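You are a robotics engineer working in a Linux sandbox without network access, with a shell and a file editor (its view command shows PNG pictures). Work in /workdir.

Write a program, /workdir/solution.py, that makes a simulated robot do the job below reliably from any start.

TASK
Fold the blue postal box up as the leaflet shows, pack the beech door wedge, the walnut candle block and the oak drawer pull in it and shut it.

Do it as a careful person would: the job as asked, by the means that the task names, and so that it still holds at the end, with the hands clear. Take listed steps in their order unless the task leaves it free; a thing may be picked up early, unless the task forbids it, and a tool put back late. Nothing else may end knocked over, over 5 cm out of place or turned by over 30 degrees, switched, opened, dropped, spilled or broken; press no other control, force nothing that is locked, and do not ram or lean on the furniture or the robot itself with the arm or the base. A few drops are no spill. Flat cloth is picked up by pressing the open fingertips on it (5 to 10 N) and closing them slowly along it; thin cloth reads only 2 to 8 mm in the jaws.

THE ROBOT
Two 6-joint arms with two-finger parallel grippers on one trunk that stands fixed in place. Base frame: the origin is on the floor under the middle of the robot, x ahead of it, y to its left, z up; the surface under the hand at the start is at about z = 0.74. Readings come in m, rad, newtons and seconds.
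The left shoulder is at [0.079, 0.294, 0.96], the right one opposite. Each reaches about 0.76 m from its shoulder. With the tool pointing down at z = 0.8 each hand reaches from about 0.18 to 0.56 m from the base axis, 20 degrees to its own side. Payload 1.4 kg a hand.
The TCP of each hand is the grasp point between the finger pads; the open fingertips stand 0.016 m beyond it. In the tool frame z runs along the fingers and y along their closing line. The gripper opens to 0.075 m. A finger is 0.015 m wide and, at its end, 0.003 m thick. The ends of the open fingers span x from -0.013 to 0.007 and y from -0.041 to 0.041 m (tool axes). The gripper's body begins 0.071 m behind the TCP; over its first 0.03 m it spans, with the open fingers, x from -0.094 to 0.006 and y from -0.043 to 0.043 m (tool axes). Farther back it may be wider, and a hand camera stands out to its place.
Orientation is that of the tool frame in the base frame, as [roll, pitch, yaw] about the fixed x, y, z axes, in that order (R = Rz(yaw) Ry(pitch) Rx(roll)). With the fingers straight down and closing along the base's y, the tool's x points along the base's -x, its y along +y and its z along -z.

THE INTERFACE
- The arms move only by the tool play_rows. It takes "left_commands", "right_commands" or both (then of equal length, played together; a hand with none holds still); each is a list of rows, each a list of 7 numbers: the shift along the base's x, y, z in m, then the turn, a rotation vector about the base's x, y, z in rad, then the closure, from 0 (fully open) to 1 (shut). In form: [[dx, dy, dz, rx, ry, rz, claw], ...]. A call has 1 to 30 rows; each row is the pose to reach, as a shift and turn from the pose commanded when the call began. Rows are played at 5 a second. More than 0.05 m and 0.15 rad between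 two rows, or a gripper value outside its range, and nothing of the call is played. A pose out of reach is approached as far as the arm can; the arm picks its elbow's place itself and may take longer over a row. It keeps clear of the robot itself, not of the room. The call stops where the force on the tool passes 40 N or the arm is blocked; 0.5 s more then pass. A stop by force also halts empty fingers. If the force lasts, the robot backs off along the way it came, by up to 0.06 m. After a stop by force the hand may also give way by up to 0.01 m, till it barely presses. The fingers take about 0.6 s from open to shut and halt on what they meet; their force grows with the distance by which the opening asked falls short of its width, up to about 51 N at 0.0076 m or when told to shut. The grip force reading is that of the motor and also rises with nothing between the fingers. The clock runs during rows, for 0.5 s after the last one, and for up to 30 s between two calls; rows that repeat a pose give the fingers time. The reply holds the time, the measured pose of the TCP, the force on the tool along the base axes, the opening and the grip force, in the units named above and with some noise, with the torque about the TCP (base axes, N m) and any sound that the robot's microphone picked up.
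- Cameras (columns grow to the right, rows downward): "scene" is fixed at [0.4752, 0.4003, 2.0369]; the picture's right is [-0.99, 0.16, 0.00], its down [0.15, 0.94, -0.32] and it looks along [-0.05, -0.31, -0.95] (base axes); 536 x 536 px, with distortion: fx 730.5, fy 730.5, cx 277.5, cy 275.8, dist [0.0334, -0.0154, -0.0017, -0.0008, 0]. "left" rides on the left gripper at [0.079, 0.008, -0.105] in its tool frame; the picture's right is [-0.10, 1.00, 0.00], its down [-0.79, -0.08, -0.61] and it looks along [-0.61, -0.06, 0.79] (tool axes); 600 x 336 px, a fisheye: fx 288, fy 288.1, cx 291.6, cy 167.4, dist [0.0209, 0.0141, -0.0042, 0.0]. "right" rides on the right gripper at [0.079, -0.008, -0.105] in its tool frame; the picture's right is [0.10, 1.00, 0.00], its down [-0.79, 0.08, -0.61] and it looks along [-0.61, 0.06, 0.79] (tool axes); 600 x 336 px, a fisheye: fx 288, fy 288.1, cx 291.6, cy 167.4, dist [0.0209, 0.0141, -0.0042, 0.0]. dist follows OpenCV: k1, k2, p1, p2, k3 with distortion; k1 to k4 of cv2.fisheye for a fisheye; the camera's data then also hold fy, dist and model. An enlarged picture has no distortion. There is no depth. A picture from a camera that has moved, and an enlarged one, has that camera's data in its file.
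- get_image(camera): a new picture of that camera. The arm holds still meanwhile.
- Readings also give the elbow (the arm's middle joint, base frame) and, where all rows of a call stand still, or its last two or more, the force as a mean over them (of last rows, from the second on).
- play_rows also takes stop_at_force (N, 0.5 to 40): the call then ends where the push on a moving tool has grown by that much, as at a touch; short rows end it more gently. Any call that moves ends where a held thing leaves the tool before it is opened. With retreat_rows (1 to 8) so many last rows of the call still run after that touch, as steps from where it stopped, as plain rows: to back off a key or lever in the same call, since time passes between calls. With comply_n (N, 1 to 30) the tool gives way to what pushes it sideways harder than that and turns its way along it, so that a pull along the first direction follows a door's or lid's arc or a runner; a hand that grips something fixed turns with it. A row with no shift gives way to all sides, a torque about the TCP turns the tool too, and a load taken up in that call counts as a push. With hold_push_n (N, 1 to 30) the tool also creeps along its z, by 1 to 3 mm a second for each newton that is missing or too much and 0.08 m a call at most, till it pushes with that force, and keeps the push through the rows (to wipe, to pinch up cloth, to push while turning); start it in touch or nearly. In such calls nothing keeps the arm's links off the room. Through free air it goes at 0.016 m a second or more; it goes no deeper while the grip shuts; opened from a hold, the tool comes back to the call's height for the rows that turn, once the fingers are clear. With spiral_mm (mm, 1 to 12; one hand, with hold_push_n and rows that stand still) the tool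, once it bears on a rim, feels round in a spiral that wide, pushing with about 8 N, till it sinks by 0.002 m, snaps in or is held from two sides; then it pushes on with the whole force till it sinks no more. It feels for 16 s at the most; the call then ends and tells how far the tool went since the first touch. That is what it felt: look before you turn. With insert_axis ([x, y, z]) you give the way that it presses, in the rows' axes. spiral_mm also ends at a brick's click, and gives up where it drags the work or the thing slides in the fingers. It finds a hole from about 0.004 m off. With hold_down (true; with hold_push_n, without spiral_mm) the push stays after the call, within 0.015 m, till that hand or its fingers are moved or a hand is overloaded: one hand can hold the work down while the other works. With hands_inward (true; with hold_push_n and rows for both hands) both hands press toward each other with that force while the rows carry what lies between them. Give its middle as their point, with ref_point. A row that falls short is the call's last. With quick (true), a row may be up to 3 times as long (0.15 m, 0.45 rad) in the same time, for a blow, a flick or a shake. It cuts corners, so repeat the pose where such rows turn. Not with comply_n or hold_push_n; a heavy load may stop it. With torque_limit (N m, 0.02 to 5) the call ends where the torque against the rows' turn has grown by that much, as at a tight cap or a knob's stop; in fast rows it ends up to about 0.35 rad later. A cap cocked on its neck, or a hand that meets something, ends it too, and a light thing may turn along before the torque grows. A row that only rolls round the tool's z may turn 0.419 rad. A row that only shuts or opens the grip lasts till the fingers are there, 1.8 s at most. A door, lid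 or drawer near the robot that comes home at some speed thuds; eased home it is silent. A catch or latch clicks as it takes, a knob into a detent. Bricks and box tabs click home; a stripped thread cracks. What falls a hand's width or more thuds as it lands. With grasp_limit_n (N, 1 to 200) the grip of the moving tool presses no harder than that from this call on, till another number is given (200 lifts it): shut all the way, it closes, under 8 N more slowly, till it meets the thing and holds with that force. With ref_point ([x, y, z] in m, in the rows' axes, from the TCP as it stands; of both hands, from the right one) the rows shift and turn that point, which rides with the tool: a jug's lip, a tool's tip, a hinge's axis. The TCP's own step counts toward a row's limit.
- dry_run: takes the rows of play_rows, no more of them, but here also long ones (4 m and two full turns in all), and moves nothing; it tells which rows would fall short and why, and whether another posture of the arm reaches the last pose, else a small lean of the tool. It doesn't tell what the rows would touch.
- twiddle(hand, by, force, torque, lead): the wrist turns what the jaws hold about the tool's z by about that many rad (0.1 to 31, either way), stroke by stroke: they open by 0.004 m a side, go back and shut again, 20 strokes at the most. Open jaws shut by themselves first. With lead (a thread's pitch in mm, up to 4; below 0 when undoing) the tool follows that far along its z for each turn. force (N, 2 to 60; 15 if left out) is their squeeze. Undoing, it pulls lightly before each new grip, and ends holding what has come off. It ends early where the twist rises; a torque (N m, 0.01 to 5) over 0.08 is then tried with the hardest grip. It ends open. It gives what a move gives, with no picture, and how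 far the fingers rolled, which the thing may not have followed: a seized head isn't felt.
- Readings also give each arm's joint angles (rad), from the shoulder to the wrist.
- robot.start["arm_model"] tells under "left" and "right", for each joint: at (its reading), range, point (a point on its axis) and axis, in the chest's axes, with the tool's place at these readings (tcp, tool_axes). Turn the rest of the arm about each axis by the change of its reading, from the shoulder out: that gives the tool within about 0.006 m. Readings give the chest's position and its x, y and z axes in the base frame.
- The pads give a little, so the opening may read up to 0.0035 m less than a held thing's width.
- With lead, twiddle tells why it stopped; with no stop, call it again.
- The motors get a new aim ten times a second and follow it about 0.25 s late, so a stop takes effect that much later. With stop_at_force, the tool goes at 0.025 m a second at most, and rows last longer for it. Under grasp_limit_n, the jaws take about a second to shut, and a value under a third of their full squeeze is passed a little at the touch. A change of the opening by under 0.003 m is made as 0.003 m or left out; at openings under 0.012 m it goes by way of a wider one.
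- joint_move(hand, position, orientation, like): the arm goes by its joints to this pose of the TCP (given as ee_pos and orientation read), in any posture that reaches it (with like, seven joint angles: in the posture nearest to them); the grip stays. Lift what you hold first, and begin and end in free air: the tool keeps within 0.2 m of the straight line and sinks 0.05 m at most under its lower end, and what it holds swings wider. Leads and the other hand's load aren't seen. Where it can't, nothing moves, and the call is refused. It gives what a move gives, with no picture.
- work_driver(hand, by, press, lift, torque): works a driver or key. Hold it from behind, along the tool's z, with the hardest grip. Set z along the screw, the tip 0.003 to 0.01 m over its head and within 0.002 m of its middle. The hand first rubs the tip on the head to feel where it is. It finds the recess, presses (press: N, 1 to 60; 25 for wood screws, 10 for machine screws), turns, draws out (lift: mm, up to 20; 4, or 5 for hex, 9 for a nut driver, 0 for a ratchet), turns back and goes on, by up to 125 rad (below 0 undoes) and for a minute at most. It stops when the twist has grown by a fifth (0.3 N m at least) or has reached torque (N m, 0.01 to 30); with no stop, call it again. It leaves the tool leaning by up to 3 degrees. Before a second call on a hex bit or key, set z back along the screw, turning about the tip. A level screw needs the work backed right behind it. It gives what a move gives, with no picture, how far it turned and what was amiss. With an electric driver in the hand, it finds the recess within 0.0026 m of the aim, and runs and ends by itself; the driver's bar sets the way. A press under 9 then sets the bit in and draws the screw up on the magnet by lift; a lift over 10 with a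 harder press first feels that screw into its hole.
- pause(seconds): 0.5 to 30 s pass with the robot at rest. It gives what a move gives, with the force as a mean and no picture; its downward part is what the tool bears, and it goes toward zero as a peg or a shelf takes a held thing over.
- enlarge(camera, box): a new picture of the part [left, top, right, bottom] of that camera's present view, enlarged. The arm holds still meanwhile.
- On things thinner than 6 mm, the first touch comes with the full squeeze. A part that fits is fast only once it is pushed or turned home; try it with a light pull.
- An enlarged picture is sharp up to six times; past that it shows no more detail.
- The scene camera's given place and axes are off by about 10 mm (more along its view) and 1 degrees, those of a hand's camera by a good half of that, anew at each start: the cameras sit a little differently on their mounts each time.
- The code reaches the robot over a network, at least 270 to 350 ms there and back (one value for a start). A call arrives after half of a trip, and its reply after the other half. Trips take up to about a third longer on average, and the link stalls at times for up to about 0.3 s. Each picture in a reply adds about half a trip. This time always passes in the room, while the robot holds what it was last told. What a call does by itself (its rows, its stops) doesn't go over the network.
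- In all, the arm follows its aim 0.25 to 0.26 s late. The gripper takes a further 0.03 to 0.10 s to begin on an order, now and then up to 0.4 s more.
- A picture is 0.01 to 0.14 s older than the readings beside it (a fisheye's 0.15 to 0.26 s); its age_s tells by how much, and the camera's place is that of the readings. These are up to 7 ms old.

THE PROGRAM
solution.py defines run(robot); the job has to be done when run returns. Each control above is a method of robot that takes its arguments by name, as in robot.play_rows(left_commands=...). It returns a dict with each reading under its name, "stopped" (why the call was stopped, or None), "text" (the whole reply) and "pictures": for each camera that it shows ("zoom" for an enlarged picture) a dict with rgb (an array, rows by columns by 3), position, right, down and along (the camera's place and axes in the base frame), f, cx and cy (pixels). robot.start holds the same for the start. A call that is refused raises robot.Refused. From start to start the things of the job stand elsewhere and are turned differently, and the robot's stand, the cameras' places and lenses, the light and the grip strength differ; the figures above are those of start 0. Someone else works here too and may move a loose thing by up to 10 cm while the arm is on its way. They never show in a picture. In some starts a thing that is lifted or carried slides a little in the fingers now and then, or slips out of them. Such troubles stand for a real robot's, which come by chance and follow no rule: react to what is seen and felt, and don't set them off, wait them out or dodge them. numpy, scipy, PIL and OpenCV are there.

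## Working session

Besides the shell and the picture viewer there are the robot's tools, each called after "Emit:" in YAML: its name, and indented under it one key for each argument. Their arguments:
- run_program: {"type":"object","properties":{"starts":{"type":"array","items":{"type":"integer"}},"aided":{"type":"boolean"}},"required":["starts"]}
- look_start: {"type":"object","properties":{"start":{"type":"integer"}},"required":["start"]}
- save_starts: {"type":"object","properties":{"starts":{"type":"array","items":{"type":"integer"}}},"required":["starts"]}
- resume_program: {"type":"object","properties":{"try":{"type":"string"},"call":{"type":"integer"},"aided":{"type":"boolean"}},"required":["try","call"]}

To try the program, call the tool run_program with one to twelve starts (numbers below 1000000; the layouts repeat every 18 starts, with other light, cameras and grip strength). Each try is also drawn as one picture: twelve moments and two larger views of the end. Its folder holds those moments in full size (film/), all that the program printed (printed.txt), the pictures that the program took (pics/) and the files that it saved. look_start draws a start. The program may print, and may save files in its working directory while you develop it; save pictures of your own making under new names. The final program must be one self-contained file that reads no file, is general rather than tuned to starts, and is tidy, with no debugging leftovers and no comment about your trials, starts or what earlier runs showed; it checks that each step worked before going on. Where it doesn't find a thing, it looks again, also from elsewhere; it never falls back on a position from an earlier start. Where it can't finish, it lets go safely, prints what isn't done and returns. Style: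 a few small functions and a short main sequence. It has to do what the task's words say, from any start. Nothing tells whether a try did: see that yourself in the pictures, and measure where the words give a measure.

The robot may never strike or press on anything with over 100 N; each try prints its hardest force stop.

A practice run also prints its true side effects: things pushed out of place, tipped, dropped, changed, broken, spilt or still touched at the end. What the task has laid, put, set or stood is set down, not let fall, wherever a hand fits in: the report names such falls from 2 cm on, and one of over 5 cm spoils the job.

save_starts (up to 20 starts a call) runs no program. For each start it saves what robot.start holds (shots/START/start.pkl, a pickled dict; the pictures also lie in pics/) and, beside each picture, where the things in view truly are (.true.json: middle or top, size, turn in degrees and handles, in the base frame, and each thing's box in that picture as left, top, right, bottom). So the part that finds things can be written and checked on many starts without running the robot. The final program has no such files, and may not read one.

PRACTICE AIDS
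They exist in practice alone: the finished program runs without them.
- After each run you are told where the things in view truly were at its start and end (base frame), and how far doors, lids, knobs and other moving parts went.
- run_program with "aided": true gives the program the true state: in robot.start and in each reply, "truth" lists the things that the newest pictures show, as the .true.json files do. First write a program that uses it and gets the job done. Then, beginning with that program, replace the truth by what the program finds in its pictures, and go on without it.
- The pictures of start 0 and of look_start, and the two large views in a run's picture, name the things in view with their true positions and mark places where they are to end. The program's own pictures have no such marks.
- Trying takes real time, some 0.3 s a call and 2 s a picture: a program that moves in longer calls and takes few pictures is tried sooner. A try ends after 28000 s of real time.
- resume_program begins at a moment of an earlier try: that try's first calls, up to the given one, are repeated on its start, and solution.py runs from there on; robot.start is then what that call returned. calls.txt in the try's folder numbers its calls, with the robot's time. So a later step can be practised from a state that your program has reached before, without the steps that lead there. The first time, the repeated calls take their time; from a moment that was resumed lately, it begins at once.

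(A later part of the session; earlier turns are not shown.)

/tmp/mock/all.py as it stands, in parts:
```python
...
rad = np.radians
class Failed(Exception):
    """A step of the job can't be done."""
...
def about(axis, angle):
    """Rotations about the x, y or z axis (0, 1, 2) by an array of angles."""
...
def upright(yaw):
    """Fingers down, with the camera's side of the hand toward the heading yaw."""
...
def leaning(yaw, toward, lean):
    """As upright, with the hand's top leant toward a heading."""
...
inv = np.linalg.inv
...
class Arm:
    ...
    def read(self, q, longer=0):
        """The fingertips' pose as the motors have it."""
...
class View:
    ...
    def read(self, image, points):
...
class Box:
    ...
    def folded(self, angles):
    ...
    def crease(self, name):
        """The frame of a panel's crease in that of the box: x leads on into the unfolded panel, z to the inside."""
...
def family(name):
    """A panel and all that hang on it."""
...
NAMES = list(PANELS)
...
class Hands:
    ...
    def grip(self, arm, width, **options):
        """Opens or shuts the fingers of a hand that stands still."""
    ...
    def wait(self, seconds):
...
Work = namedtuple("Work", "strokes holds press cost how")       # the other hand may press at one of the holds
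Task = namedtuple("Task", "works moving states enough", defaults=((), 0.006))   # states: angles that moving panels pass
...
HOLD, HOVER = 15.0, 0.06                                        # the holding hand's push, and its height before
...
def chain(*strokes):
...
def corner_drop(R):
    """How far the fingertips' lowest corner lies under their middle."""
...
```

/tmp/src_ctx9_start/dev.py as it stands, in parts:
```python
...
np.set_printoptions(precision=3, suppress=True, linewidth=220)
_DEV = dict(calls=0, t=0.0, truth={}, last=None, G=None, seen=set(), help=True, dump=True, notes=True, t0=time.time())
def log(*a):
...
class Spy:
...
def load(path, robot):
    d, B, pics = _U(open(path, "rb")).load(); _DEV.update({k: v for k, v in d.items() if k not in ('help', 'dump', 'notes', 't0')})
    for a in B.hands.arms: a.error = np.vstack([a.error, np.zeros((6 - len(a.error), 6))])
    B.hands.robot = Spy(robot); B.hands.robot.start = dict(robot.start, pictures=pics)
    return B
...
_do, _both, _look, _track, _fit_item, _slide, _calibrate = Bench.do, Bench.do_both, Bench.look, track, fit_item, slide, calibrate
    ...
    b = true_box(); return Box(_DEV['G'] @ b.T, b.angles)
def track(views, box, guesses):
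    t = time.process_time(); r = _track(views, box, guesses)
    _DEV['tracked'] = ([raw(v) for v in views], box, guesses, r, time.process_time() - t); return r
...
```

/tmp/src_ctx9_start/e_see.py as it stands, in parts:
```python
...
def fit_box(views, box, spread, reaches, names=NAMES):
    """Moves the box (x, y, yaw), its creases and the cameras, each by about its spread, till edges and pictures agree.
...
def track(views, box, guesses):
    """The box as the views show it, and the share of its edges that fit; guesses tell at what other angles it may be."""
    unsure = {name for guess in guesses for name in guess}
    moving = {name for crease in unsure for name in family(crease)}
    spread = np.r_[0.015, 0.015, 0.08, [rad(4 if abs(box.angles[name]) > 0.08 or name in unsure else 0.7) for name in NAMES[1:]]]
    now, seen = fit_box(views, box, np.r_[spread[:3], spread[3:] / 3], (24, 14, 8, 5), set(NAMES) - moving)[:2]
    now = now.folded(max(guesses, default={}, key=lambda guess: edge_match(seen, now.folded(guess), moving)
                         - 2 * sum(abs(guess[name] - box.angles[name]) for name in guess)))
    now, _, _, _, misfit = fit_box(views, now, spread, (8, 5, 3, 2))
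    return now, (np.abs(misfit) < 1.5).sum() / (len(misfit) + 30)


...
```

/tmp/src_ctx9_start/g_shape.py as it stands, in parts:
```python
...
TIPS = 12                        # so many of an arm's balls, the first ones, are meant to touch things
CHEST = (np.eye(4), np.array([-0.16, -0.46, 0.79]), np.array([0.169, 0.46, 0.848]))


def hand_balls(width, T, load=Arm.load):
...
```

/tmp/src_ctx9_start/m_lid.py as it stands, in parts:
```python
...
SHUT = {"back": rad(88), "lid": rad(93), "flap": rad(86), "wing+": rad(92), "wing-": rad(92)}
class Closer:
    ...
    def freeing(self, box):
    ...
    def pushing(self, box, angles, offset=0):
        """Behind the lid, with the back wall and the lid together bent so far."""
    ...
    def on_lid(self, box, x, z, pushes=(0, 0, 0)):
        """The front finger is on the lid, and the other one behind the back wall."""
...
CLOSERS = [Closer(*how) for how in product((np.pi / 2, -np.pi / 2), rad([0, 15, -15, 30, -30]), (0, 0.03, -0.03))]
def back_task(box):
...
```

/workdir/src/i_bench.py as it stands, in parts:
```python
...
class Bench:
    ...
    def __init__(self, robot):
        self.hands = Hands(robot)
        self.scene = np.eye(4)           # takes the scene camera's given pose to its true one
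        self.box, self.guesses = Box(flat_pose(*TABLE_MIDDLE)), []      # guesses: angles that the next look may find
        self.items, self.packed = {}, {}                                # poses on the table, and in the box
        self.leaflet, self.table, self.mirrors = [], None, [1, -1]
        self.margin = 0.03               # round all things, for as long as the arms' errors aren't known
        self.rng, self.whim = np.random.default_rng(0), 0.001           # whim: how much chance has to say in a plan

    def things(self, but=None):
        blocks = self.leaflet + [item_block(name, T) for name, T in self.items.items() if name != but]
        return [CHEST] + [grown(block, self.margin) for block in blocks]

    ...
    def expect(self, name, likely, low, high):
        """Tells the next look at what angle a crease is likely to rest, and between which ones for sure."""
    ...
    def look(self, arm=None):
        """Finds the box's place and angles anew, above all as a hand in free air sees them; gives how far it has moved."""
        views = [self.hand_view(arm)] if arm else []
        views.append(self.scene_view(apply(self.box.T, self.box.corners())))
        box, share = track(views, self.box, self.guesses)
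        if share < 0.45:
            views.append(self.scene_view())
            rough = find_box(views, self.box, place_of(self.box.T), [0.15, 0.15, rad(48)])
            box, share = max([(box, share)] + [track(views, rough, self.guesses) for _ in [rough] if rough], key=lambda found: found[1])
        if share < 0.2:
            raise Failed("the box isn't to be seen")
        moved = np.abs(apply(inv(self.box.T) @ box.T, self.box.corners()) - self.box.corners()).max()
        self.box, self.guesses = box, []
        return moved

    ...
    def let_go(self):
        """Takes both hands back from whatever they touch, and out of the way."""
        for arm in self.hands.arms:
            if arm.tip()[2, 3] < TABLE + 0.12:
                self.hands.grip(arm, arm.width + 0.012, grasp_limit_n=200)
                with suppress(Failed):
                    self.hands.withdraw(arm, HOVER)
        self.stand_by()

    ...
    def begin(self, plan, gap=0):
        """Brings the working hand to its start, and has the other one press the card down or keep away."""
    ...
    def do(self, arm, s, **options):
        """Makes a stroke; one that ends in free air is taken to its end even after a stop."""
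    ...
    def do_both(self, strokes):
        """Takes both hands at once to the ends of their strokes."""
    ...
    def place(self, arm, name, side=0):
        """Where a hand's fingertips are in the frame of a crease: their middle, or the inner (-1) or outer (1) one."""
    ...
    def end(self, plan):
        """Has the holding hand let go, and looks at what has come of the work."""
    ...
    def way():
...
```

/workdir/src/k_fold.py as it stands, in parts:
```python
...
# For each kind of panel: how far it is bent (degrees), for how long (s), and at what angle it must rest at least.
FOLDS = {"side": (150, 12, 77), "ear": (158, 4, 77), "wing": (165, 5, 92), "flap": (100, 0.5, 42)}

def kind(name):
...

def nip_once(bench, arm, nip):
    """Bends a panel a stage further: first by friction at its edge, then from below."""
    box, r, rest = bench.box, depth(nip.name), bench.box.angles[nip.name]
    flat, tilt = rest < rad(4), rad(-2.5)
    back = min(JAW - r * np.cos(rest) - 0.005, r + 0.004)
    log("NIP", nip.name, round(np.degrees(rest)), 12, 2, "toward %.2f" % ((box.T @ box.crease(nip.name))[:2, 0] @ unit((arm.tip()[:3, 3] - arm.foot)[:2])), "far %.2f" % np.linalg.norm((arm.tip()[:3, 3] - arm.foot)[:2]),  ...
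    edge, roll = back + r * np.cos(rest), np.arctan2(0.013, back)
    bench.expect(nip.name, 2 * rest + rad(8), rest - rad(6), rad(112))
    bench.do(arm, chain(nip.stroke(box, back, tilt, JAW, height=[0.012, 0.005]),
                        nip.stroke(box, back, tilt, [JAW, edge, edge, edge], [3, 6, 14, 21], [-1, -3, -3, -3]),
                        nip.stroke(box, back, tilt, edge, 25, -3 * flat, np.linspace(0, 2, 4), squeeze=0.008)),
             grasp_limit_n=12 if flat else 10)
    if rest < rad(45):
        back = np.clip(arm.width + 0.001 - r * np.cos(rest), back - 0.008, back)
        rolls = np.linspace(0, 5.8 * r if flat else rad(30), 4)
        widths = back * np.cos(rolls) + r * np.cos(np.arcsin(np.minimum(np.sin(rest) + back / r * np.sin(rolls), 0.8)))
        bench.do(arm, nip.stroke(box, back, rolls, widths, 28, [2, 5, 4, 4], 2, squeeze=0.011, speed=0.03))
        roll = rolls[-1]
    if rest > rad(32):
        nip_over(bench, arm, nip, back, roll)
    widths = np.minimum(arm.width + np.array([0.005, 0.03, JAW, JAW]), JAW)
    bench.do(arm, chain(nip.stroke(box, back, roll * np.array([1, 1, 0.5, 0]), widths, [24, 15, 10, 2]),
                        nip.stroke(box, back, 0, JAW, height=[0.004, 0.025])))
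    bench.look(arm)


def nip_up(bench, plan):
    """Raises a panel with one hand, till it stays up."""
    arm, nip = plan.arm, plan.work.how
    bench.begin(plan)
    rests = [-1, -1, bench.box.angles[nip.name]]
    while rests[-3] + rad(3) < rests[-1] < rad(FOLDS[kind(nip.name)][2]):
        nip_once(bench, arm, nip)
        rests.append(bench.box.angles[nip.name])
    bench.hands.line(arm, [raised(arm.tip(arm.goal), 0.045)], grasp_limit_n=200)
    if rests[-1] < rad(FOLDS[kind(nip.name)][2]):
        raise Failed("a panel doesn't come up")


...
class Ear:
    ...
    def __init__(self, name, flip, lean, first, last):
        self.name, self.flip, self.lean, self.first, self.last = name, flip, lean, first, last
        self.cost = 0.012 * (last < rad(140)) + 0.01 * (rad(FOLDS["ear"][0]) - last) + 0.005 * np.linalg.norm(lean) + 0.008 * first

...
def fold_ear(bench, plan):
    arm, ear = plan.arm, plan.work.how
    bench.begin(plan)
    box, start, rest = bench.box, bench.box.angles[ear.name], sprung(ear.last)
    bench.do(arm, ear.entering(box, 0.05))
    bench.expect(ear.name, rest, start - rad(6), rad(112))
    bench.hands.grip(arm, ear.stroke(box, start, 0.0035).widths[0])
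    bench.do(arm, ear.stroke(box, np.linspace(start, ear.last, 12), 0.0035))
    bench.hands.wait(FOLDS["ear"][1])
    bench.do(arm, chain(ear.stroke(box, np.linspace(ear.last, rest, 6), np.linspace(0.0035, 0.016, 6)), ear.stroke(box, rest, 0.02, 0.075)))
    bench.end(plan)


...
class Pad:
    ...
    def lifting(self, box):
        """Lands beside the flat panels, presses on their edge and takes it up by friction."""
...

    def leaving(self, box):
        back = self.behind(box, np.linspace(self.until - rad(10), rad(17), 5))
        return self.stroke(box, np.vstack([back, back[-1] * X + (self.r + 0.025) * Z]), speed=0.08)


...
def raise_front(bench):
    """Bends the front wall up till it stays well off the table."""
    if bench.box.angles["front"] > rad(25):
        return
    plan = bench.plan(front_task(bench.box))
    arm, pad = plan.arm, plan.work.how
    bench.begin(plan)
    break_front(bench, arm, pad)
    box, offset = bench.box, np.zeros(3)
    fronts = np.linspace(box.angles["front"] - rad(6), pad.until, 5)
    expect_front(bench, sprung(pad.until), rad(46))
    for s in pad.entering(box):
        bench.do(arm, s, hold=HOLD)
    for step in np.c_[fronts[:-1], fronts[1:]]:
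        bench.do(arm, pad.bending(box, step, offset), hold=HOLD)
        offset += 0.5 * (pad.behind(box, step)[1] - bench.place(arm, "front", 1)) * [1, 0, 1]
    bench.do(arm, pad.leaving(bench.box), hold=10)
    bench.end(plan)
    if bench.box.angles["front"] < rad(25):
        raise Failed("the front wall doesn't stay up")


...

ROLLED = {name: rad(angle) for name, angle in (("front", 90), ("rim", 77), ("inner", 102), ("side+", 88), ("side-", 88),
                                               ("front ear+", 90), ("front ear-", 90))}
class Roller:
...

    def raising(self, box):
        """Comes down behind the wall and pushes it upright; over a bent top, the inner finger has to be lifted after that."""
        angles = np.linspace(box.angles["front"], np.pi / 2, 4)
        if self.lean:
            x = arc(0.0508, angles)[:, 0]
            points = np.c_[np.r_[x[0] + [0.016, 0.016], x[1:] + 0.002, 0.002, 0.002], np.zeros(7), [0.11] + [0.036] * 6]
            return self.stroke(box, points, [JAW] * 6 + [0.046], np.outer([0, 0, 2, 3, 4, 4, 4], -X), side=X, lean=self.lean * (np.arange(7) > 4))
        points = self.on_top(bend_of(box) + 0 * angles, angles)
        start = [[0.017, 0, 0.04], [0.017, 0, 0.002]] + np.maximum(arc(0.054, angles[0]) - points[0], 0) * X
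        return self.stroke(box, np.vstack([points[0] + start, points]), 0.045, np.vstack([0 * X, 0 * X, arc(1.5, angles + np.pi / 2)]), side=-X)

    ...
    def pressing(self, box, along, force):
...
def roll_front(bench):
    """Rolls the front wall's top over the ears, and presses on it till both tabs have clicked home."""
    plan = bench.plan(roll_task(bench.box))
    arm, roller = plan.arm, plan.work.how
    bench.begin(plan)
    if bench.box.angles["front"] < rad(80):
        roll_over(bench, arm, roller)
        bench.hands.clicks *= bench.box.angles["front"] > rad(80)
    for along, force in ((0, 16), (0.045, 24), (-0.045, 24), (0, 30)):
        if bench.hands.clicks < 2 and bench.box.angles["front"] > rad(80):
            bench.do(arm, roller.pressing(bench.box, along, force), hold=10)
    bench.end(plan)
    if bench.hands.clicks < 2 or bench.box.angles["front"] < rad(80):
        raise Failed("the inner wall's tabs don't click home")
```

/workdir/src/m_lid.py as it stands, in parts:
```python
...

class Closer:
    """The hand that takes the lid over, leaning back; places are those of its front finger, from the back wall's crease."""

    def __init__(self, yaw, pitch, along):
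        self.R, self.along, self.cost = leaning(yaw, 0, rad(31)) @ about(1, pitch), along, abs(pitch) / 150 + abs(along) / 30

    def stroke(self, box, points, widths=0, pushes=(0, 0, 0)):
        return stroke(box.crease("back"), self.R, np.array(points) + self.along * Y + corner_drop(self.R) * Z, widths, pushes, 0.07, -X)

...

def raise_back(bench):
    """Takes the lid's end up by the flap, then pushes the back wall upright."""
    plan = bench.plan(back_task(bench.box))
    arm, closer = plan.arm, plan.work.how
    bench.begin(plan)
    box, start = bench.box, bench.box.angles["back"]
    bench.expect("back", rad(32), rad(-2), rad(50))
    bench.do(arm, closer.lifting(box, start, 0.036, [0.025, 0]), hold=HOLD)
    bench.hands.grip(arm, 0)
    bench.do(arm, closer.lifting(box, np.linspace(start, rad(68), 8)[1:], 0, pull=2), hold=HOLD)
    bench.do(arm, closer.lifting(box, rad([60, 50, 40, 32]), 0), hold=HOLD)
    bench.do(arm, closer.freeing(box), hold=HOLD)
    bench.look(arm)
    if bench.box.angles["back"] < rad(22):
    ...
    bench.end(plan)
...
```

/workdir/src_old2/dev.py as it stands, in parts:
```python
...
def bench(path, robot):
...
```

```bash
cd /workdir && cp -r src /tmp/src_ctx10_start && python3 - <<'E'
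import re
def sub(f, a, b, n=1):
    s=open('src/'+f).read(); assert s.count(a)>=1, (f,a); open('src/'+f,'w').write(s.replace(a,b) if n==0 else s.replace(a,b,n))
# column
sub('g_shape.py', "np.array([0.169, 0.46, 0.848]))\n", "np.array([0.169, 0.46, 0.848]))\nCOLUMN = (np.eye(4), np.array([-0.09, -0.08, 0]), np.array([0.09, 0.08, 0.8]))\n")
sub('i_bench.py', "return [CHEST] + [grown", "return [CHEST, COLUMN] + [grown")
# creases that are held fast
sub('i_bench.py', "        self.items, self.packed", "        self.locked = {}                 # angles of the creases that the folded walls hold fast\n        self.items, self.packed")
sub('i_bench.py', "track(views, self.box, self.guesses)", "track(views, self.box, self.guesses, self.locked)")
sub('i_bench.py', "track(views, rough, self.guesses)", "track(views, rough, self.guesses, self.locked)")
sub('e_see.py', "def track(views, box, guesses):", "def track(views, box, guesses, locked):")
sub('e_see.py', "    spread = np.r_[0.015, 0.015, 0.08, [rad(4 if abs(box.angles[name]) > 0.08 or name in unsure else 0.7) for name in NAMES[1:]]]\n    now, seen = fit_box(views, box,",
 "    loose = {name for name in NAMES if abs(box.angles[name]) > 0.08 and name not in locked} | unsure\n    spread = np.r_[0.015, 0.015, 0.08, [rad(4 if name in loose else 0.7) for name in NAMES[1:]]]\n    now, seen = fit_box(views, box.folded(locked),")
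sub('dev.py', "def track(views, box, guesses):\n    t = time.process_time(); r = _track(views, box, guesses)", "def track(views, box, guesses, locked):\n    t = time.process_time(); r = _track(views, box, guesses, locked)")
sub('dev.py', "help=True", "help=False")
sub('dev.py', "    B.hands.robot = Spy(robot); B.hands.robot.start", "    B.locked = getattr(B, 'locked', ROLLED if B.box.angles['inner'] > 1.4 else {})\n    B.hands.robot = Spy(robot); B.hands.robot.start")
sub('k_fold.py', '''ROLLED = {name: rad(angle) for name, angle in (("front", 90), ("rim", 77), ("inner", 102), ("side+", 88), ("side-", 88),''', '''ROLLED = {name: rad(angle) for name, angle in (("front", 90), ("rim", 81), ("inner", 98), ("side+", 89), ("side-", 89),''')
sub('k_fold.py', '''        raise Failed("the inner wall's tabs don't click home")''', '''        raise Failed("the inner wall's tabs don't click home")\n    bench.locked = ROLLED''')
sub('k_fold.py', '''            bench.do(arm, roller.pressing(bench.box, along, force), hold=10)''', '''            with suppress(Failed):\n                bench.do(arm, roller.pressing(bench.box, along, force), hold=10)''')
# ears
sub('k_fold.py', '"ear": (158, 4, 77)', '"ear": (158, 5, 84)')
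sub('k_fold.py', "0.01 * (rad(FOLDS", "0.016 * (rad(FOLDS")
sub('k_fold.py', '''    bench.hands.wait(FOLDS["ear"][1])''', '''    bench.hands.wait(FOLDS["ear"][1] * (4 if rad(140) < ear.last < rad(150) else 1))''')
# nips
sub('k_fold.py', 'def nip_once(bench, arm, nip):\n    """Bends a panel a stage further: first by friction at its edge, then from below."""', 'def nip_once(bench, arm, nip, dig):\n    """Bends a panel a stage further: first by friction at its edge, then from below. The outer finger presses down with dig."""')
sub('k_fold.py', "[3, 6, 14, 21], [-1, -3, -3, -3]),", "[3, 6, 14, 21], [-1, -3, -dig, -dig]),")
sub('k_fold.py', "edge, 25, -3 * flat,", "edge, 25, -dig * flat,")
sub('k_fold.py', '''    rests = [-1, -1, bench.box.angles[nip.name]]
    while rests[-3] + rad(3) < rests[-1] < rad(FOLDS[kind(nip.name)][2]):
        nip_once(bench, arm, nip)''', '''    rests = [-1, -1, -1, bench.box.angles[nip.name]]
    while rests[-4] + rad(3) < rests[-1] < rad(FOLDS[kind(nip.name)][2]):
        nip_once(bench, arm, nip, 6 if rests[-1] < rad(4) and len(rests) % 2 else 3)''')
sub('k_fold.py', '"toward %.2f"', '"dig", dig, "toward %.2f"')
sub('k_fold.py', 'if bench.box.angles["front"] > rad(25):', 'if bench.box.angles["front"] > rad(22):')
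sub('k_fold.py', 'if bench.box.angles["front"] < rad(25):', 'if bench.box.angles["front"] < rad(22):')
sub('n_main.py', 'tries=4', 'tries=5')
# back wall and lid
s=open('src/m_lid.py').read()
a=s.index('    def raising(self, box):'); b=s.index('    def leaving(self, box):')
s=s[:a]+'''    def raising(self, box):
        """From under the lid's end to the back wall, which it pushes upright."""
        low = np.clip(1e3 * lid_height(box) - 16, 30, 70)
        points = np.array([[235, 0, low + 5], [200, 0, low], [175, 0, low + 15], [150, 0, 110], [95, 0, 150], [45, 0, 150],
                           [20, 0, 100], [3, 0, 45], [3, 0, 45]]) / 1e3
        return self.stroke(box, points, 0, np.outer([0, 0, 1, 1, 1, 1.5, 2.5, 4, 4], -X))

'''+s[b:]
s=s.replace('''class Closer:''','''def lid_height(box):
    """How far the lid's end stands over the table."""
    return box.crease("flap")[2, 3]


class Closer:''')
a=s.index('def raise_back(bench):')
s=s[:a]+'''def break_back(bench, arm, closer):
    """Takes the lid's end up by the flap, so that it stays off the table."""
    box, start = bench.box, bench.box.angles["back"]
    bench.expect("back", rad(24), rad(-2), rad(50))
    bench.do(arm, closer.lifting(box, start, 0.036, [0.025, 0]), hold=HOLD)
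    bench.hands.grip(arm, 0)
    bench.do(arm, closer.lifting(box, np.linspace(start, rad(68), 8)[1:], 0, pull=2), hold=HOLD)
    bench.hands.wait(3)
    bench.do(arm, closer.lifting(box, rad([60, 50, 40, 32]), 0), hold=HOLD)
    bench.do(arm, closer.freeing(box), hold=HOLD)
    bench.look(arm)


def raise_back(bench):
    """Pushes the back wall upright, and lets it come back to where it rests."""
    plan = bench.plan(back_task(bench.box))
    arm, closer = plan.arm, plan.work.how
    bench.begin(plan)
    if bench.box.angles["back"] < rad(15):
        break_back(bench, arm, closer)
    if lid_height(bench.box) > 0.05:
        bench.do(arm, closer.raising(bench.box), hold=HOLD)
        bench.expect("back", rad(40), rad(10), rad(60))
        bench.hands.wait(2)
        bench.do(arm, closer.leaving(bench.box), hold=HOLD)
    bench.end(plan)
    if bench.box.angles["back"] < rad(28):
        raise Failed("the back wall doesn't stay up")


class Tucker:
    """The hand that leans out over the front wall; places are those of its upper finger, from that wall's crease."""

    def __init__(self, R, along):
        self.R, self.along = R, along

    def stroke(self, box, x, z, width=0, push=0, aside=0, lean=rad(22)):
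        R = about(1, lean - np.arctan2(-self.R[0, 2], -self.R[2, 2])) @ self.R if lean else self.R
        return stroke(box.crease("front"), R, np.array([x, self.along + aside, z]) + corner_drop(R) * Z, width, -push * X, 0.08, -X)

    def holding(self, box):
        """The jaws' ends stand astride the wall's top corner."""
        return self.stroke(box, -0.006, 0.0535, 0.01, lean=0)

    def leaving(self, box):
        return chain(self.stroke(box, -0.003, 0.064, 0.02, lean=0), self.stroke(box, 0.03, 0.07, 0.02, lean=0), self.stroke(box, 0.045, 0.07))


def shut_task(box):
    holds = np.array([Tucker(leaning(yaw, 0, lean) @ about(1, pitch), along).holding(box).poses[0] for along, lean, pitch, yaw
                      in product((0, 0.025, -0.025), rad([42, 35]), rad([0, 15, -15, 30, -30]), rad([90, -90]))])
    return Task([Work([c.pushing(box, box.angles["back"] + box.angles["lid"], [0.04, 0, 0]), c.pushing(box, rad([75, 100, 120, 135, 156, 180]))],
                      holds, -HOLD * Z, c.cost, c) for c in CLOSERS],
                family("back"), [{"back": a, "lid": b} for a, b in rad([[60, 0], [90, 0], [90, 22], [90, 45]])], 0.003)


def lower_lid(bench, arm, closer):
    """Takes the lid over till the flap hangs just before the front wall; gives how much higher the hand has to aim."""
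    box, offset = bench.box, np.zeros(3)
    for angles in np.array_split(np.linspace(box.angles["back"] + box.angles["lid"], rad(135), 10), 4):
        bench.do(arm, closer.pushing(box, angles), hold=HOLD)
    for point in np.array([[-47, 0, 96], [-48, 0, 86], [-52, 0, 83]]) / 1e3:
        bench.do(arm, closer.on_lid(box, *(point + offset)[::2]), hold=HOLD)
        offset += 0.7 * (point - bench.place(arm, "back", -1)) * [1, 0, 1]
    return offset[2]


def tuck_flap(bench, arm, closer, tucker, offset):
    """One hand pushes the flap in behind the front wall, then the other one presses the lid down; tells whether it gave way."""
    box, other = bench.box, bench.hands.other(arm)
    for x, push in ((0.024, 0), (0.008, 2), (-0.005, 3), (-0.013, 3.5), (-0.015, 4)):
        bench.do_both({other: tucker.stroke(box, x, 0.068, 0, push), arm: closer.on_lid(box, -0.061, 0.079 + offset, -X)})
        offset += 0.6 * (0.079 - bench.place(arm, "back", -1)[2])
    for z, press, aside in ((0.073, 1, 0.006), (0.066, 4, -0.006), (0.063, 7, 0.006), (0.063, 10, 0)):
        bench.do_both({other: tucker.stroke(box, -0.015, 0.064, 0, 4, aside), arm: closer.on_lid(box, -0.061, z + offset, -X - press * Z)})
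    down = bench.place(arm, "back", -1)[2] < 0.069
    if not down:
        bench.do(arm, closer.on_lid(box, -0.061, 0.085))
    bench.do(other, chain(tucker.stroke(box, 0.005, 0.075), tucker.stroke(box, 0.05, 0.1)))
    return down


def shut_lid(bench):
    plan = bench.plan(shut_task(bench.box))
    bench.begin(plan, 0.01)
    arm, closer, other = plan.arm, plan.work.how, bench.hands.other(plan.arm)
    hold = inv(bench.box.crease("front")) @ plan.hold
    tucker, sprung_open = Tucker(hold[:3, :3], hold[1, 3]), [{"back": a, "lid": b} for a in rad(np.arange(40, 68, 2)) for b in rad(np.arange(30, 64, 2.5))]
    bench.guesses = sprung_open
    offset = lower_lid(bench, arm, closer)
    bench.hands.grip(other, 0.02)
    bench.do(other, tucker.leaving(bench.box))
    for _ in range(3):
        if tuck_flap(bench, arm, closer, tucker, offset):
            bench.do(arm, closer.on_lid(bench.box, -0.059, 0.054, -14 * Z))
            bench.box, bench.guesses = bench.box.folded(SHUT), [SHUT, SHUT | {"flap": rad(26)}]
            bench.look(other)
            if bench.box.angles["flap"] > rad(60):
                break
            bench.do(arm, closer.on_lid(bench.box, -0.061, 0.082))
        bench.do(other, tucker.stroke(bench.box, 0.05, 0.07))
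    bench.hands.wait(4)
    bench.do(arm, chain(closer.on_lid(bench.box, -0.055, 0.065), closer.on_lid(bench.box, -0.02, 0.13)))
    bench.guesses = [SHUT] + sprung_open
    bench.look(other)
    if bench.box.angles["back"] + bench.box.angles["lid"] < rad(172):
        raise Failed("the lid doesn't stay shut")
'''
open('src/m_lid.py','w').write(s)
E
./b.sh 'auto(robot)'; cat my/mock_all.sh; cat src/l_pack.py | sed -n 1,207p
```

```text
#!/bin/bash
cd /workdir; python3 my/off.py my/m2.py 0 1 2 3 4 5 6 7 8 > /tmp/m_a.txt 2>&1 &
python3 my/off.py my/m2.py 9 10 11 12 13 14 15 16 17 > /tmp/m_b.txt 2>&1; wait; cat /tmp/m_a.txt /tmp/m_b.txt | sed -E "${1:-s/x/x/}" | cut -c1-330


# ---------------------------------------------------------------- packing

GRIP_AT = {"beech": (-0.015, -0.032, 0.005), "walnut": (0, 0.012, -0.012), "oak": (0, 0.028, -0.028)}
TOPS = {"beech": [(-0.03, 0, 0.026), (0, 0, 0.019), (0.03, 0, 0.011)], "walnut": [(0, 0, 0.025)],
        "oak": [(0, 0, 0.028), (0.028, 0, 0.028), (-0.028, 0, 0.028)]}
SLOTS = {"oak": (-0.051, -0.002), "beech": (0.044, -0.002), "walnut": (-0.006, 0.035)}      # in the box, or mirrored
ROOM = np.array([[-0.07, -0.062], [0.07, 0.074]])       # the part of the floor that the wings and the flap leave free
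Carry = namedtuple("Carry", "room arm grip mirror slot")


def item_turns(name):
    return np.arange(0, 2 * np.pi, np.pi / 2 if name == "walnut" else np.pi)


def item_grips(name):
    """Poses of the fingertips in an item's frame, and what speaks against each."""
    grips, costs = [], []
    for yaw, along, pitch, roll in product(item_turns(name), GRIP_AT[name], rad(np.arange(-50, 51, 10)), rad([0, 10, -10])):
        R = about(2, yaw) @ about(0, roll) @ about(1, pitch) @ upright(0.0)
        at = along * (heading(yaw) if name == "walnut" else X) + R[:, 2] * [0.012, 0.012, 0]
        grips.append(pose(R, at + (0.004 + corner_drop(R) + 0.02 * abs(roll)) * Z))
        costs.append(0.006 * pitch ** 2 + 0.03 * abs(roll) + 0.1 * abs(along - GRIP_AT[name][0]))
    return np.array(grips), np.array(costs)


def jaws_for(bench, name):
    """The opening with which the fingers go down beside an item: narrower in the box."""
    return min(SIZES[name][1] + (0.012 if in_box(bench, bench.items[name]) else 0.026), JAW)


def in_box(bench, T):
    return (np.abs(apply(inv(bench.box.T), T[:3, 3])[:2]) < 0.085).all()


def best_carry(bench, name, box):
    """The arm, the grip and the item's place in a box that leave the most room."""
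    T, (grips, costs) = bench.items[name], item_grips(name)
    contents = [grown(item_block(other, box.T @ at), -0.006) for other, at in bench.packed.items()]
    things, panels, best = bench.things(name) + contents, box.blocks(), Carry(-1, None, None, None, None)
    for arm in bench.hands.arms:
        def room(poses, width):
            return elbow_room(arm, np.array(poses), width, 0 * Z, things, panels)[3].min(0)
        picking = np.minimum(room([raised(T @ grips, height) for height in (0, 0.05, 0.08)], jaws_for(bench, name)), 0.01)
        able = np.argsort(costs - picking)[:120]
        for mirror, yaw in product(bench.mirrors, item_turns(name)):
            slot = pose(about(2, yaw + np.pi / 2), [mirror * SLOTS[name][0], SLOTS[name][1], CARD])
            down = box.T @ slot @ grips[able]
            score = np.minimum(picking[able], room([down, raised(down, 0.07)], SIZES[name][1] + 0.008)) - costs[able]
            if score.max() > best.room:
                best = Carry(score.max(), arm, grips[able[score.argmax()]], mirror, slot)
    return best


def refit(bench, name, arm=None):
    """Finds an item more exactly near its known place, also as a hand sees it; tells whether it is there."""
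    T = bench.items[name]
    views = [bench.hand_view(arm)] if arm else []
    views.append(bench.scene_view(apply(T, 2 * item_corners(name))))
    T, matches = fit_item([past_walls(view, bench.box, T[:3, 3]) for view in views], name, place_of(T), [0.018, 0.018, 0.3])
    log("refit", name, (place_of(T) - place_of(bench.items[name])) * [1e3, 1e3, 57], np.round(matches, 2))
    if max(matches) > 0.45:
        bench.items[name] = raised(T, CARD * in_box(bench, T))
    return max(matches) > 0.45


def lies_in_box(bench, name, view):
    """Looks for an item all over the box's floor."""
    box = bench.box
    close = past_walls(closer(bench, view, apply(box.T, box.corners(["floor", "side+", "side-"]))), box, box.T[:3, 3])
    T, (match,) = fit_item([close], name, place_of(box.T), [0.078, 0.078, np.pi], bench.contents())
    log("in box", name, match)
    if match > 0.55 and in_box(bench, T):
        bench.items[name] = raised(T, CARD)
    return name in bench.items


def lookouts(bench):
    """Views of the table, one after the other: the scene camera's, then those of the hands from above."""
    bench.stand_by()
    bench.look()
    yield bench.scene_view()
    for arm, yaw in product(bench.hands.arms, (np.pi, 0.0)):
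        T = pose(leaning(yaw, np.pi, 0.4), [0.48, 0.5 * arm.foot[1], TABLE + 0.22])
        bench.travel({arm: T, bench.hands.other(arm): standby(bench.hands.other(arm))})
        yield bench.hand_view(arm)


def find_item(bench, name, arm):
    """Looks for an item where it was, and else in the box and over the whole table."""
    if name in bench.items and refit(bench, name, arm):
        return
    bench.items.pop(name, None)
    if not any(lies_in_box(bench, name, view) or spot(bench, name, view) for view in lookouts(bench)):
        raise Failed(f"the {name} piece isn't to be seen")


def still_there(bench, name, arm):
    """Whether a close look shows an item just about where it was thought to be."""
    before = bench.items[name]
    return refit(bench, name, arm) and np.abs(place_of(inv(before) @ bench.items[name]) * [1, 1, 0.05]).max() < 0.008


def holds_item(arm):
    return arm.width > 0.012


def pick_up(bench, name, carry):
    """Takes an item from where a close look shows it; tells whether the hand has it."""
    hands, arm, before = bench.hands, carry.arm, bench.items[name]
    bench.travel({arm: raised(before @ carry.grip, 0.06), hands.other(arm): standby(hands.other(arm))}, {arm: jaws_for(bench, name)})
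    if not still_there(bench, name, arm):
        return False
    T = bench.items[name] @ carry.grip
    hands.line(arm, [raised(T, 0.035), raised(T, 0.01), T], 0.07)
    hands.grip(arm, 0, grasp_limit_n=35)
    hands.line(arm, [raised(T, 0.08)], 0.1)
    log("  held", arm.width * 1e3)
    return holds_item(arm)


def set_down(bench, arm, T):
    """Lowers what the hand holds till it stands, and lets go."""
    hands = bench.hands
    hands.line(arm, [raised(T, 0.034)], 0.08)
    hands.settle(arm, raised(T, 0.034), 0.0015, 2)
    hands.line(arm, [raised(T, 0.004), raised(T, -0.004)], 0.05)
    hands.grip(arm, arm.width + 0.011, grasp_limit_n=200)
    hands.line(arm, [raised(T, 0.07)], 0.1)


def put_in(bench, name, carry):
    """Carries the item in the hand to its place in the box."""
    arm, came_from = carry.arm, bench.items.pop(name)
    ends = np.outer([-1, 1], X) * (SIZES[name][0] / 2 - 0.015) + 0.014 * Z
    arm.load = np.c_[apply(inv(carry.grip), np.linspace(*ends, 4)), np.full(4, 0.02)]
    try:
        bench.travel({arm: raised(bench.box.T @ carry.slot @ carry.grip, 0.07)})
        bench.look(arm)
        if holds_item(arm):
            set_down(bench, arm, bench.box.T @ carry.slot @ carry.grip)
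            bench.items[name], bench.mirrors = bench.box.T @ carry.slot, [carry.mirror]
    except Failed:
        bench.travel({arm: raised(came_from @ carry.grip, 0.08)})
        set_down(bench, arm, came_from @ carry.grip)
        raise
    finally:
        arm.load = Arm.load


def draw_near(bench, name):
    """Presses a fingertip on an item that lies too far off, and slides it nearer."""
    hands, T = bench.hands, bench.items[name]
    things, panels = bench.things(name), bench.box.blocks()
    shifts = np.array([far * heading(way) for far in (0.04, 0.08, 0.12, 0.16, 0.2) for way in rad(np.arange(90, 271, 15))])
    ways = apply(T, item_corners(name)) + np.multiply.outer(np.linspace(0, 1, 7), shifts)[:, :, None]
    clear = gaps((ways, 0), things + panels).min(-1)
    free = (clear >= np.minimum(clear[0], np.linspace(0, 0.03, 7)[:, None]) - 0.001).all(0) & (inside(bench.table, ways[-1]).min(-1) > 0)
    far = np.min([np.linalg.norm((T[:3, 3] + shifts - arm.foot)[:, :2], axis=1) for arm in hands.arms], 0)
    shift = shifts[np.argmin(np.maximum(far, 0.48) + 0.1 * np.linalg.norm(shifts, axis=1) + ~free)]
    R = leaning(*rad(list(product(range(0, 360, 20), range(120, 241, 15), (20, 35, 45, 52, 58, 63)))).T)
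    downs = pose(R[:, None], apply(T, TOPS[name]) + corner_drop(R)[:, None, None] * Z).reshape(-1, 4, 4)
    rooms = np.array([elbow_room(arm, np.stack([raised(downs, 0.04), downs, pose(p=shift) @ downs]), 0, -5 * Z, things, panels)[3].min(0)
                      for arm in hands.arms])
    side, best = np.unravel_index((np.minimum(rooms, 0.01) - 0.005 * downs[:, 2, 2] - 0.002 * bench.rng.random(rooms.shape)).argmax(), rooms.shape)
    log("draw", name, shift, rooms[side, best], np.round(downs[best, :3, 2], 2))
    if rooms[side, best] < -0.006:
        raise Failed(f"the {name} piece is out of reach")
    arm, down = hands.arms[side], downs[best]
    bench.travel({arm: raised(down, 0.04), hands.other(arm): standby(hands.other(arm))}, {arm: 0})
    if still_there(bench, name, arm):
        down = bench.items[name] @ inv(T) @ down
        hands.line(arm, [raised(down, 0.006), down, down, down], 0.06, push=np.outer([0, -1, -4, -5], Z))
        hands.line(arm, [down, pose(p=shift) @ down], 0.06, push=2 * unit(shift) - 5 * Z)
        hands.line(arm, [arm.tip(), raised(arm.tip(), 0.06)], 0.1)
        bench.items[name] = pose(p=shift) @ bench.items[name]


def make_reachable(bench, name, room):
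    """Slides the box to where a hand can take an item to it, or else draws the item nearer."""
    places, costs, stops = bench.places()
    for k in np.argsort(costs + 0.004 * bench.rng.random(len(costs)))[:200:8]:
        if best_carry(bench, name, Box(places[k], bench.box.angles)).room > max(room + 0.003, -0.002):
            return slide(bench, stops[k])
    draw_near(bench, name)


def pack(name, bench):
    """Puts an item in the box; if it slips on the way or comes to lie badly, it is taken anew."""
    arm = None
    for _ in range(8):
        find_item(bench, name, arm)
        T = inv(bench.box.T) @ bench.items[name]
        corners = apply(T, item_corners(name))[:, :2]
        if (corners > ROOM[0]).all() and (corners < ROOM[1]).all():
            bench.packed[name] = T
            del bench.items[name]
            return
        carry = best_carry(bench, name, bench.box)
        log("carry", name, carry.room, carry.arm.side, carry.mirror, np.round(carry.grip[:3, 3] * 1e3), np.round(carry.grip[:3, 2], 2))
        arm = carry.arm
        if carry.room < -0.005:
            make_reachable(bench, name, carry.room)
        elif pick_up(bench, name, carry):
            put_in(bench, name, carry)
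    raise Failed(f"the {name} piece doesn't get into the box")
```

```bash
cd /workdir && cat my/m2.py | head -70
```

```text
import sys
mock_mode(); lg=log
for i in map(int,sys.argv[2:]):
    log=lambda *a:None
    B=mock_bench(i); p=place_of(B.box.T)*[100,100,57.3]
    print(i,'(%.0f,%.0f,%.0f)'%tuple(p),rehearse(B),flush=True)
```

```bash
cd /workdir && grep -n "def mock_mode" -A75 my/*.py | cut -d- -f3- | cut -c1-200 | head -90
```

```text
my/mock.py:18:def mock_mode():
    def look(B,arm=None):
        a=B.box.angles; B.guesses=[]
        for n in a:
            if n[:4]=='wing' and a[n]>rad(80): a[n]=rad(98)
        if a['inner']>1: B.hands.clicks=2; a.update(ROLLED)
        if a['lid']>1: a.update(SHUT)
        return 0
    Bench.look=look; Bench.hand_view=lambda *a:None; Bench.scene_view=lambda *a:None; _DEV['notes']=False
    globals().update(refit=lambda B,name,*a:True, holds_item=lambda arm:True, keep=lambda *a:None)
def ck(run,name):
    R=MockRobot(); B=load(glob.glob('/workdir/runs/'+(run if isinstance(run,str) else '%03d_*'%run))[0]+'/ck_%s.pkl'%name,R); R.H=B.hands; return B
def mock_bench(i,park=True):
    s=start(i); R=MockRobot(s); B=Bench(R); R.H=B.hands; b,it=truth(i); B.margin=0
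    v=scene_view(i) or View(s['pictures']['scene'],camera_pose(s['pictures']['scene']))
    B.box=Box(flat_pose(*b)); B.leaflet=find_leaflet(v); B.items={n:flat_pose(*p) for n,p in it.items()}
    feet = apply(B.leaflet[0][0] @ inv(LEAFLET_FACE), [[x, y, 0] for x in (-0.21, 0.21) for y in (0, 0.15)])
    known = np.vstack([apply(B.box.T, 0.8 * B.box.corners()), feet, *(apply(T, item_corners(name)) for name, T in B.items.items())])
    B.table = find_table(v, known); B.v=v; B.known=hull(known)
    if park: B.stand_by()
    return B
def rehearse(B,first=1,last=10,verbose=False):
    out=[]; t0=time.time(); old=log
    def lg(*a):
        if verbose: old(*a)
        if a[0]=='STEP': out.append('|')
        if a[0]=='plan' and a[1]!=['floor']: out.append('%.0f'%(a[2]*1e3))
        if a[0]=='SLIDE from': out.append('S(%.0f,%.0f,%.0f)'%tuple(a[3]*[100,100,1]))
        if a[0]=='carry': out.append('%s%.0f'%(a[1][0],a[2]*1e3))
        if a[0]=='draw': out.append('D%.0f'%(a[3]*1e3))
        if a[0]=='route' and a[3]>.003: out.append('r%.0f'%(a[3]*1e3))
        if a[0]=='FAILED': out.append('FAILED')
    globals().update(log=lg, print=lambda *a: out.append('!'+str(a[0])[:20]))
    try: steps(B,first,last)
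    finally: globals().update(log=old, print=_print)
    R=getattr(B.hands.robot,'r',B.hands.robot) if isinstance(B.hands.robot,Spy) else B.hands.robot
    return ' '.join(out)+' t=%.0f calls=%d cpu=%.0f'%(R.t,R.n,time.time()-t0)
```

```bash
cd /workdir && sed -i "s/            if n\[:4\]=='wing' and a\[n\]>rad(80): a\[n\]=rad(98)/&\n            if 'ear' in n and a[n]>rad(70): a[n]=rad(88)/" my/mock.py && time my/mock_all.sh 's/ t=.*//'
```

```text
0 (32,-5,152) | 19 -2 S(38,0,176) 19 | 19 19 13 13 | 18 | 13 | 20 10 -2 S(42,3,176) 13 | 2 S(40,3,176) 6 | o1 | b3 | w10 | 18
1 (38,-14,101) | 20 20 | 7 -4 S(40,-12,125) 14 -5 S(34,-6,173) 18 20 | 16 | 10 | 17 -1000 S(38,3,-163) 11 -14 S(38,0,173) 11 | 4 | o9 | b-7 D12 b-3 | w10 | 18
2 (46,-3,140) | 17 -4 S(44,-3,140) 16 | 19 17 4 S(42,0,164) 16 -1000 S(44,0,-172) 15 | 18 | 17 | 20 13 -1000 S(42,0,164) 16 | -3 S(44,0,176) 15 | o-103 D11 o9 | b-55 D12 b9 | w-45 D10 w10 | 18
3 (44,-1,124) | 19 11 | 17 17 -7 S(42,0,160) 15 -1000 S(40,-3,-176) 19 | 18 | 13 | 20 -2 S(44,0,172) 13 4 S(42,0,160) 17 | -8 S(44,0,172) 15 | o9 | b-19 D16 b4 | w2 | 18
4 (36,22,-168) | 9 -3 S(42,9,-180) 17 | 19 17 8 -1000 S(44,3,156) 14 | 16 | 17 | -1000 S(52,18,168) 14 5 S(50,21,180) 13 -1000 S(46,12,156) 14 | -1000 S(44,6,180) 14 | o8 | b9 | w10 | 18
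5 (33,19,178) | 9 -5 S(38,9,178) 20 | 19 17 7 -6 S(36,3,178) 12 | 17 | 10 | -1000 S(40,18,178) 14 -3 S(38,15,166) 14 -1000 S(46,21,178) 14 | -1000 S(42,3,178) 16 | o8 | b9 | w10 | 19
6 (36,-2,153) | 19 -2 S(40,-3,153) 20 | 18 16 15 -1000 S(38,0,165) 19 | 18 | 17 | 14 11 0 S(42,3,165) 13 | -8 S(38,0,165) 0 | o9 | b-2 | w-18 D10 w8 | 17
7 (40,-18,156) | 19 15 | 19 10 -1000 S(48,-18,180) 16 -1000 S(42,-15,-168) 13 | 17 | 10 | 19 18 -1000 S(44,-6,168) 5 | 13 | o9 | b-13 D19 b5 | w9 | 18
8 (38,-20,119) | 19 20 | 3 S(36,-18,143) 12 16 12 -1000 S(42,-9,143) 10 | 13 | 11 | 7 0 S(46,-6,155) 16 12 | -2 S(40,-3,179) 14 | o9 | b1 | w10 | 18
9 (36,-18,-146) | 1 S(40,-18,178) 13 4 S(38,-18,166) 12 | 19 11 8 -1000 S(44,-15,-170) 13 | 16 | 5 S(42,-15,178) 10 | 20 -6 S(36,-18,178) 3 -1000 S(42,-9,-170) 13 | 16 | o9 | b6 | w5 | 17
10 (39,-12,150) | 19 17 | 18 15 -2 S(42,-12,138) 11 -1000 S(38,-15,150) 11 | 12 | 16 | -1000 S(44,0,150) 16 17 2 S(44,-3,162) 14 | -3 S(38,-12,162) 10 | o7 | b5 | w-45 D12 w9 | 17
11 (44,-8,125) | 19 12 | 16 15 -6 S(46,-3,149) 16 -1000 S(36,-12,149) 12 | 12 | 16 | -1000 S(46,-3,149) 14 17 2 S(48,-3,161) 14 | -2 S(48,-3,173) 16 | o-62 D11 o2 | b-105 D-0 b-7 D2 b-10 S(44,-6,149) b10 | w-6 D16 w9 | 15
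12 (52,-25,163) | 12 -1000 S(40,-18,163) 11 | 19 10 -8 S(38,-21,163) 12 -1000 S(44,-15,-173) 13 | 16 | 11 | 20 16 -1000 S(48,-9,151) 16 | -3 S(48,-9,163) 14 | o5 | b-9 D13 b-10 S(50,-3,139) b9 | w-38 D10 w5 | 13
13 (35,-13,121) | 19 20 | 14 -11 S(38,-18,133) 12 8 -1000 S(40,-15,133) 9 | -1000 S(32,-12,157) 12 | 15 | -11 S(36,-3,157) 2 -5 -1000 S(48,-9,133) 13 | -1000 S(34,-6,169) 3 | o-8 S(36,-6,-143) o-2 | b10 | w10 | -1000 S(40,3,-179) 19
14 (35,-13,130) | 19 20 | 11 2 S(36,-18,142) 12 11 -1000 S(40,-21,94) -1 | -1000 S(36,-15,154) 11 | 12 | 14 -1000 S(34,-6,-146) 19 -15 S(42,-6,166) 11 | 5 | o3 | b10 | w8 | 18
15 (39,-14,162) | 19 14 | 19 12 -1000 S(44,-9,126) 16 -1000 S(44,-3,54) 16 | -1000 S(42,-3,42) 16 | 17 | -1000 S(42,-15,30) 14 -6 S(48,-15,30) 17 -4 S(50,-21,30) 13 | -67 S(34,-27,-30) 5 | o-5 S(34,-18,-18) o5 | b-207 D11 b10 | w5 | 17
16 (42,-12,143) | 19 17 | 16 15 11 -1000 S(36,-12,155) 12 | 13 | 16 | -10 S(42,-6,179) 19 -3 S(46,0,179) 16 -8 S(44,3,155) 17 | -1000 S(46,0,179) 16 | o7 | b-7 D10 b-8 S(46,3,155) b7 | w-24 D26 w9 | 16
17 (34,-17,138) | 19 -1 S(44,-9,174) 18 | 19 15 7 -1000 S(38,-15,-174) 10 | 16 | 17 | 17 3 S(46,-6,-174) 13 -1000 S(46,-6,150) 16 | -6 S(46,-6,174) 16 | o5 | b-11 S(38,-15,-162) b0 | w-4 | 2 S(42,-12,-174) 16
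real	3m32.763s
user	5m40.812s
sys	0m7.320s
```

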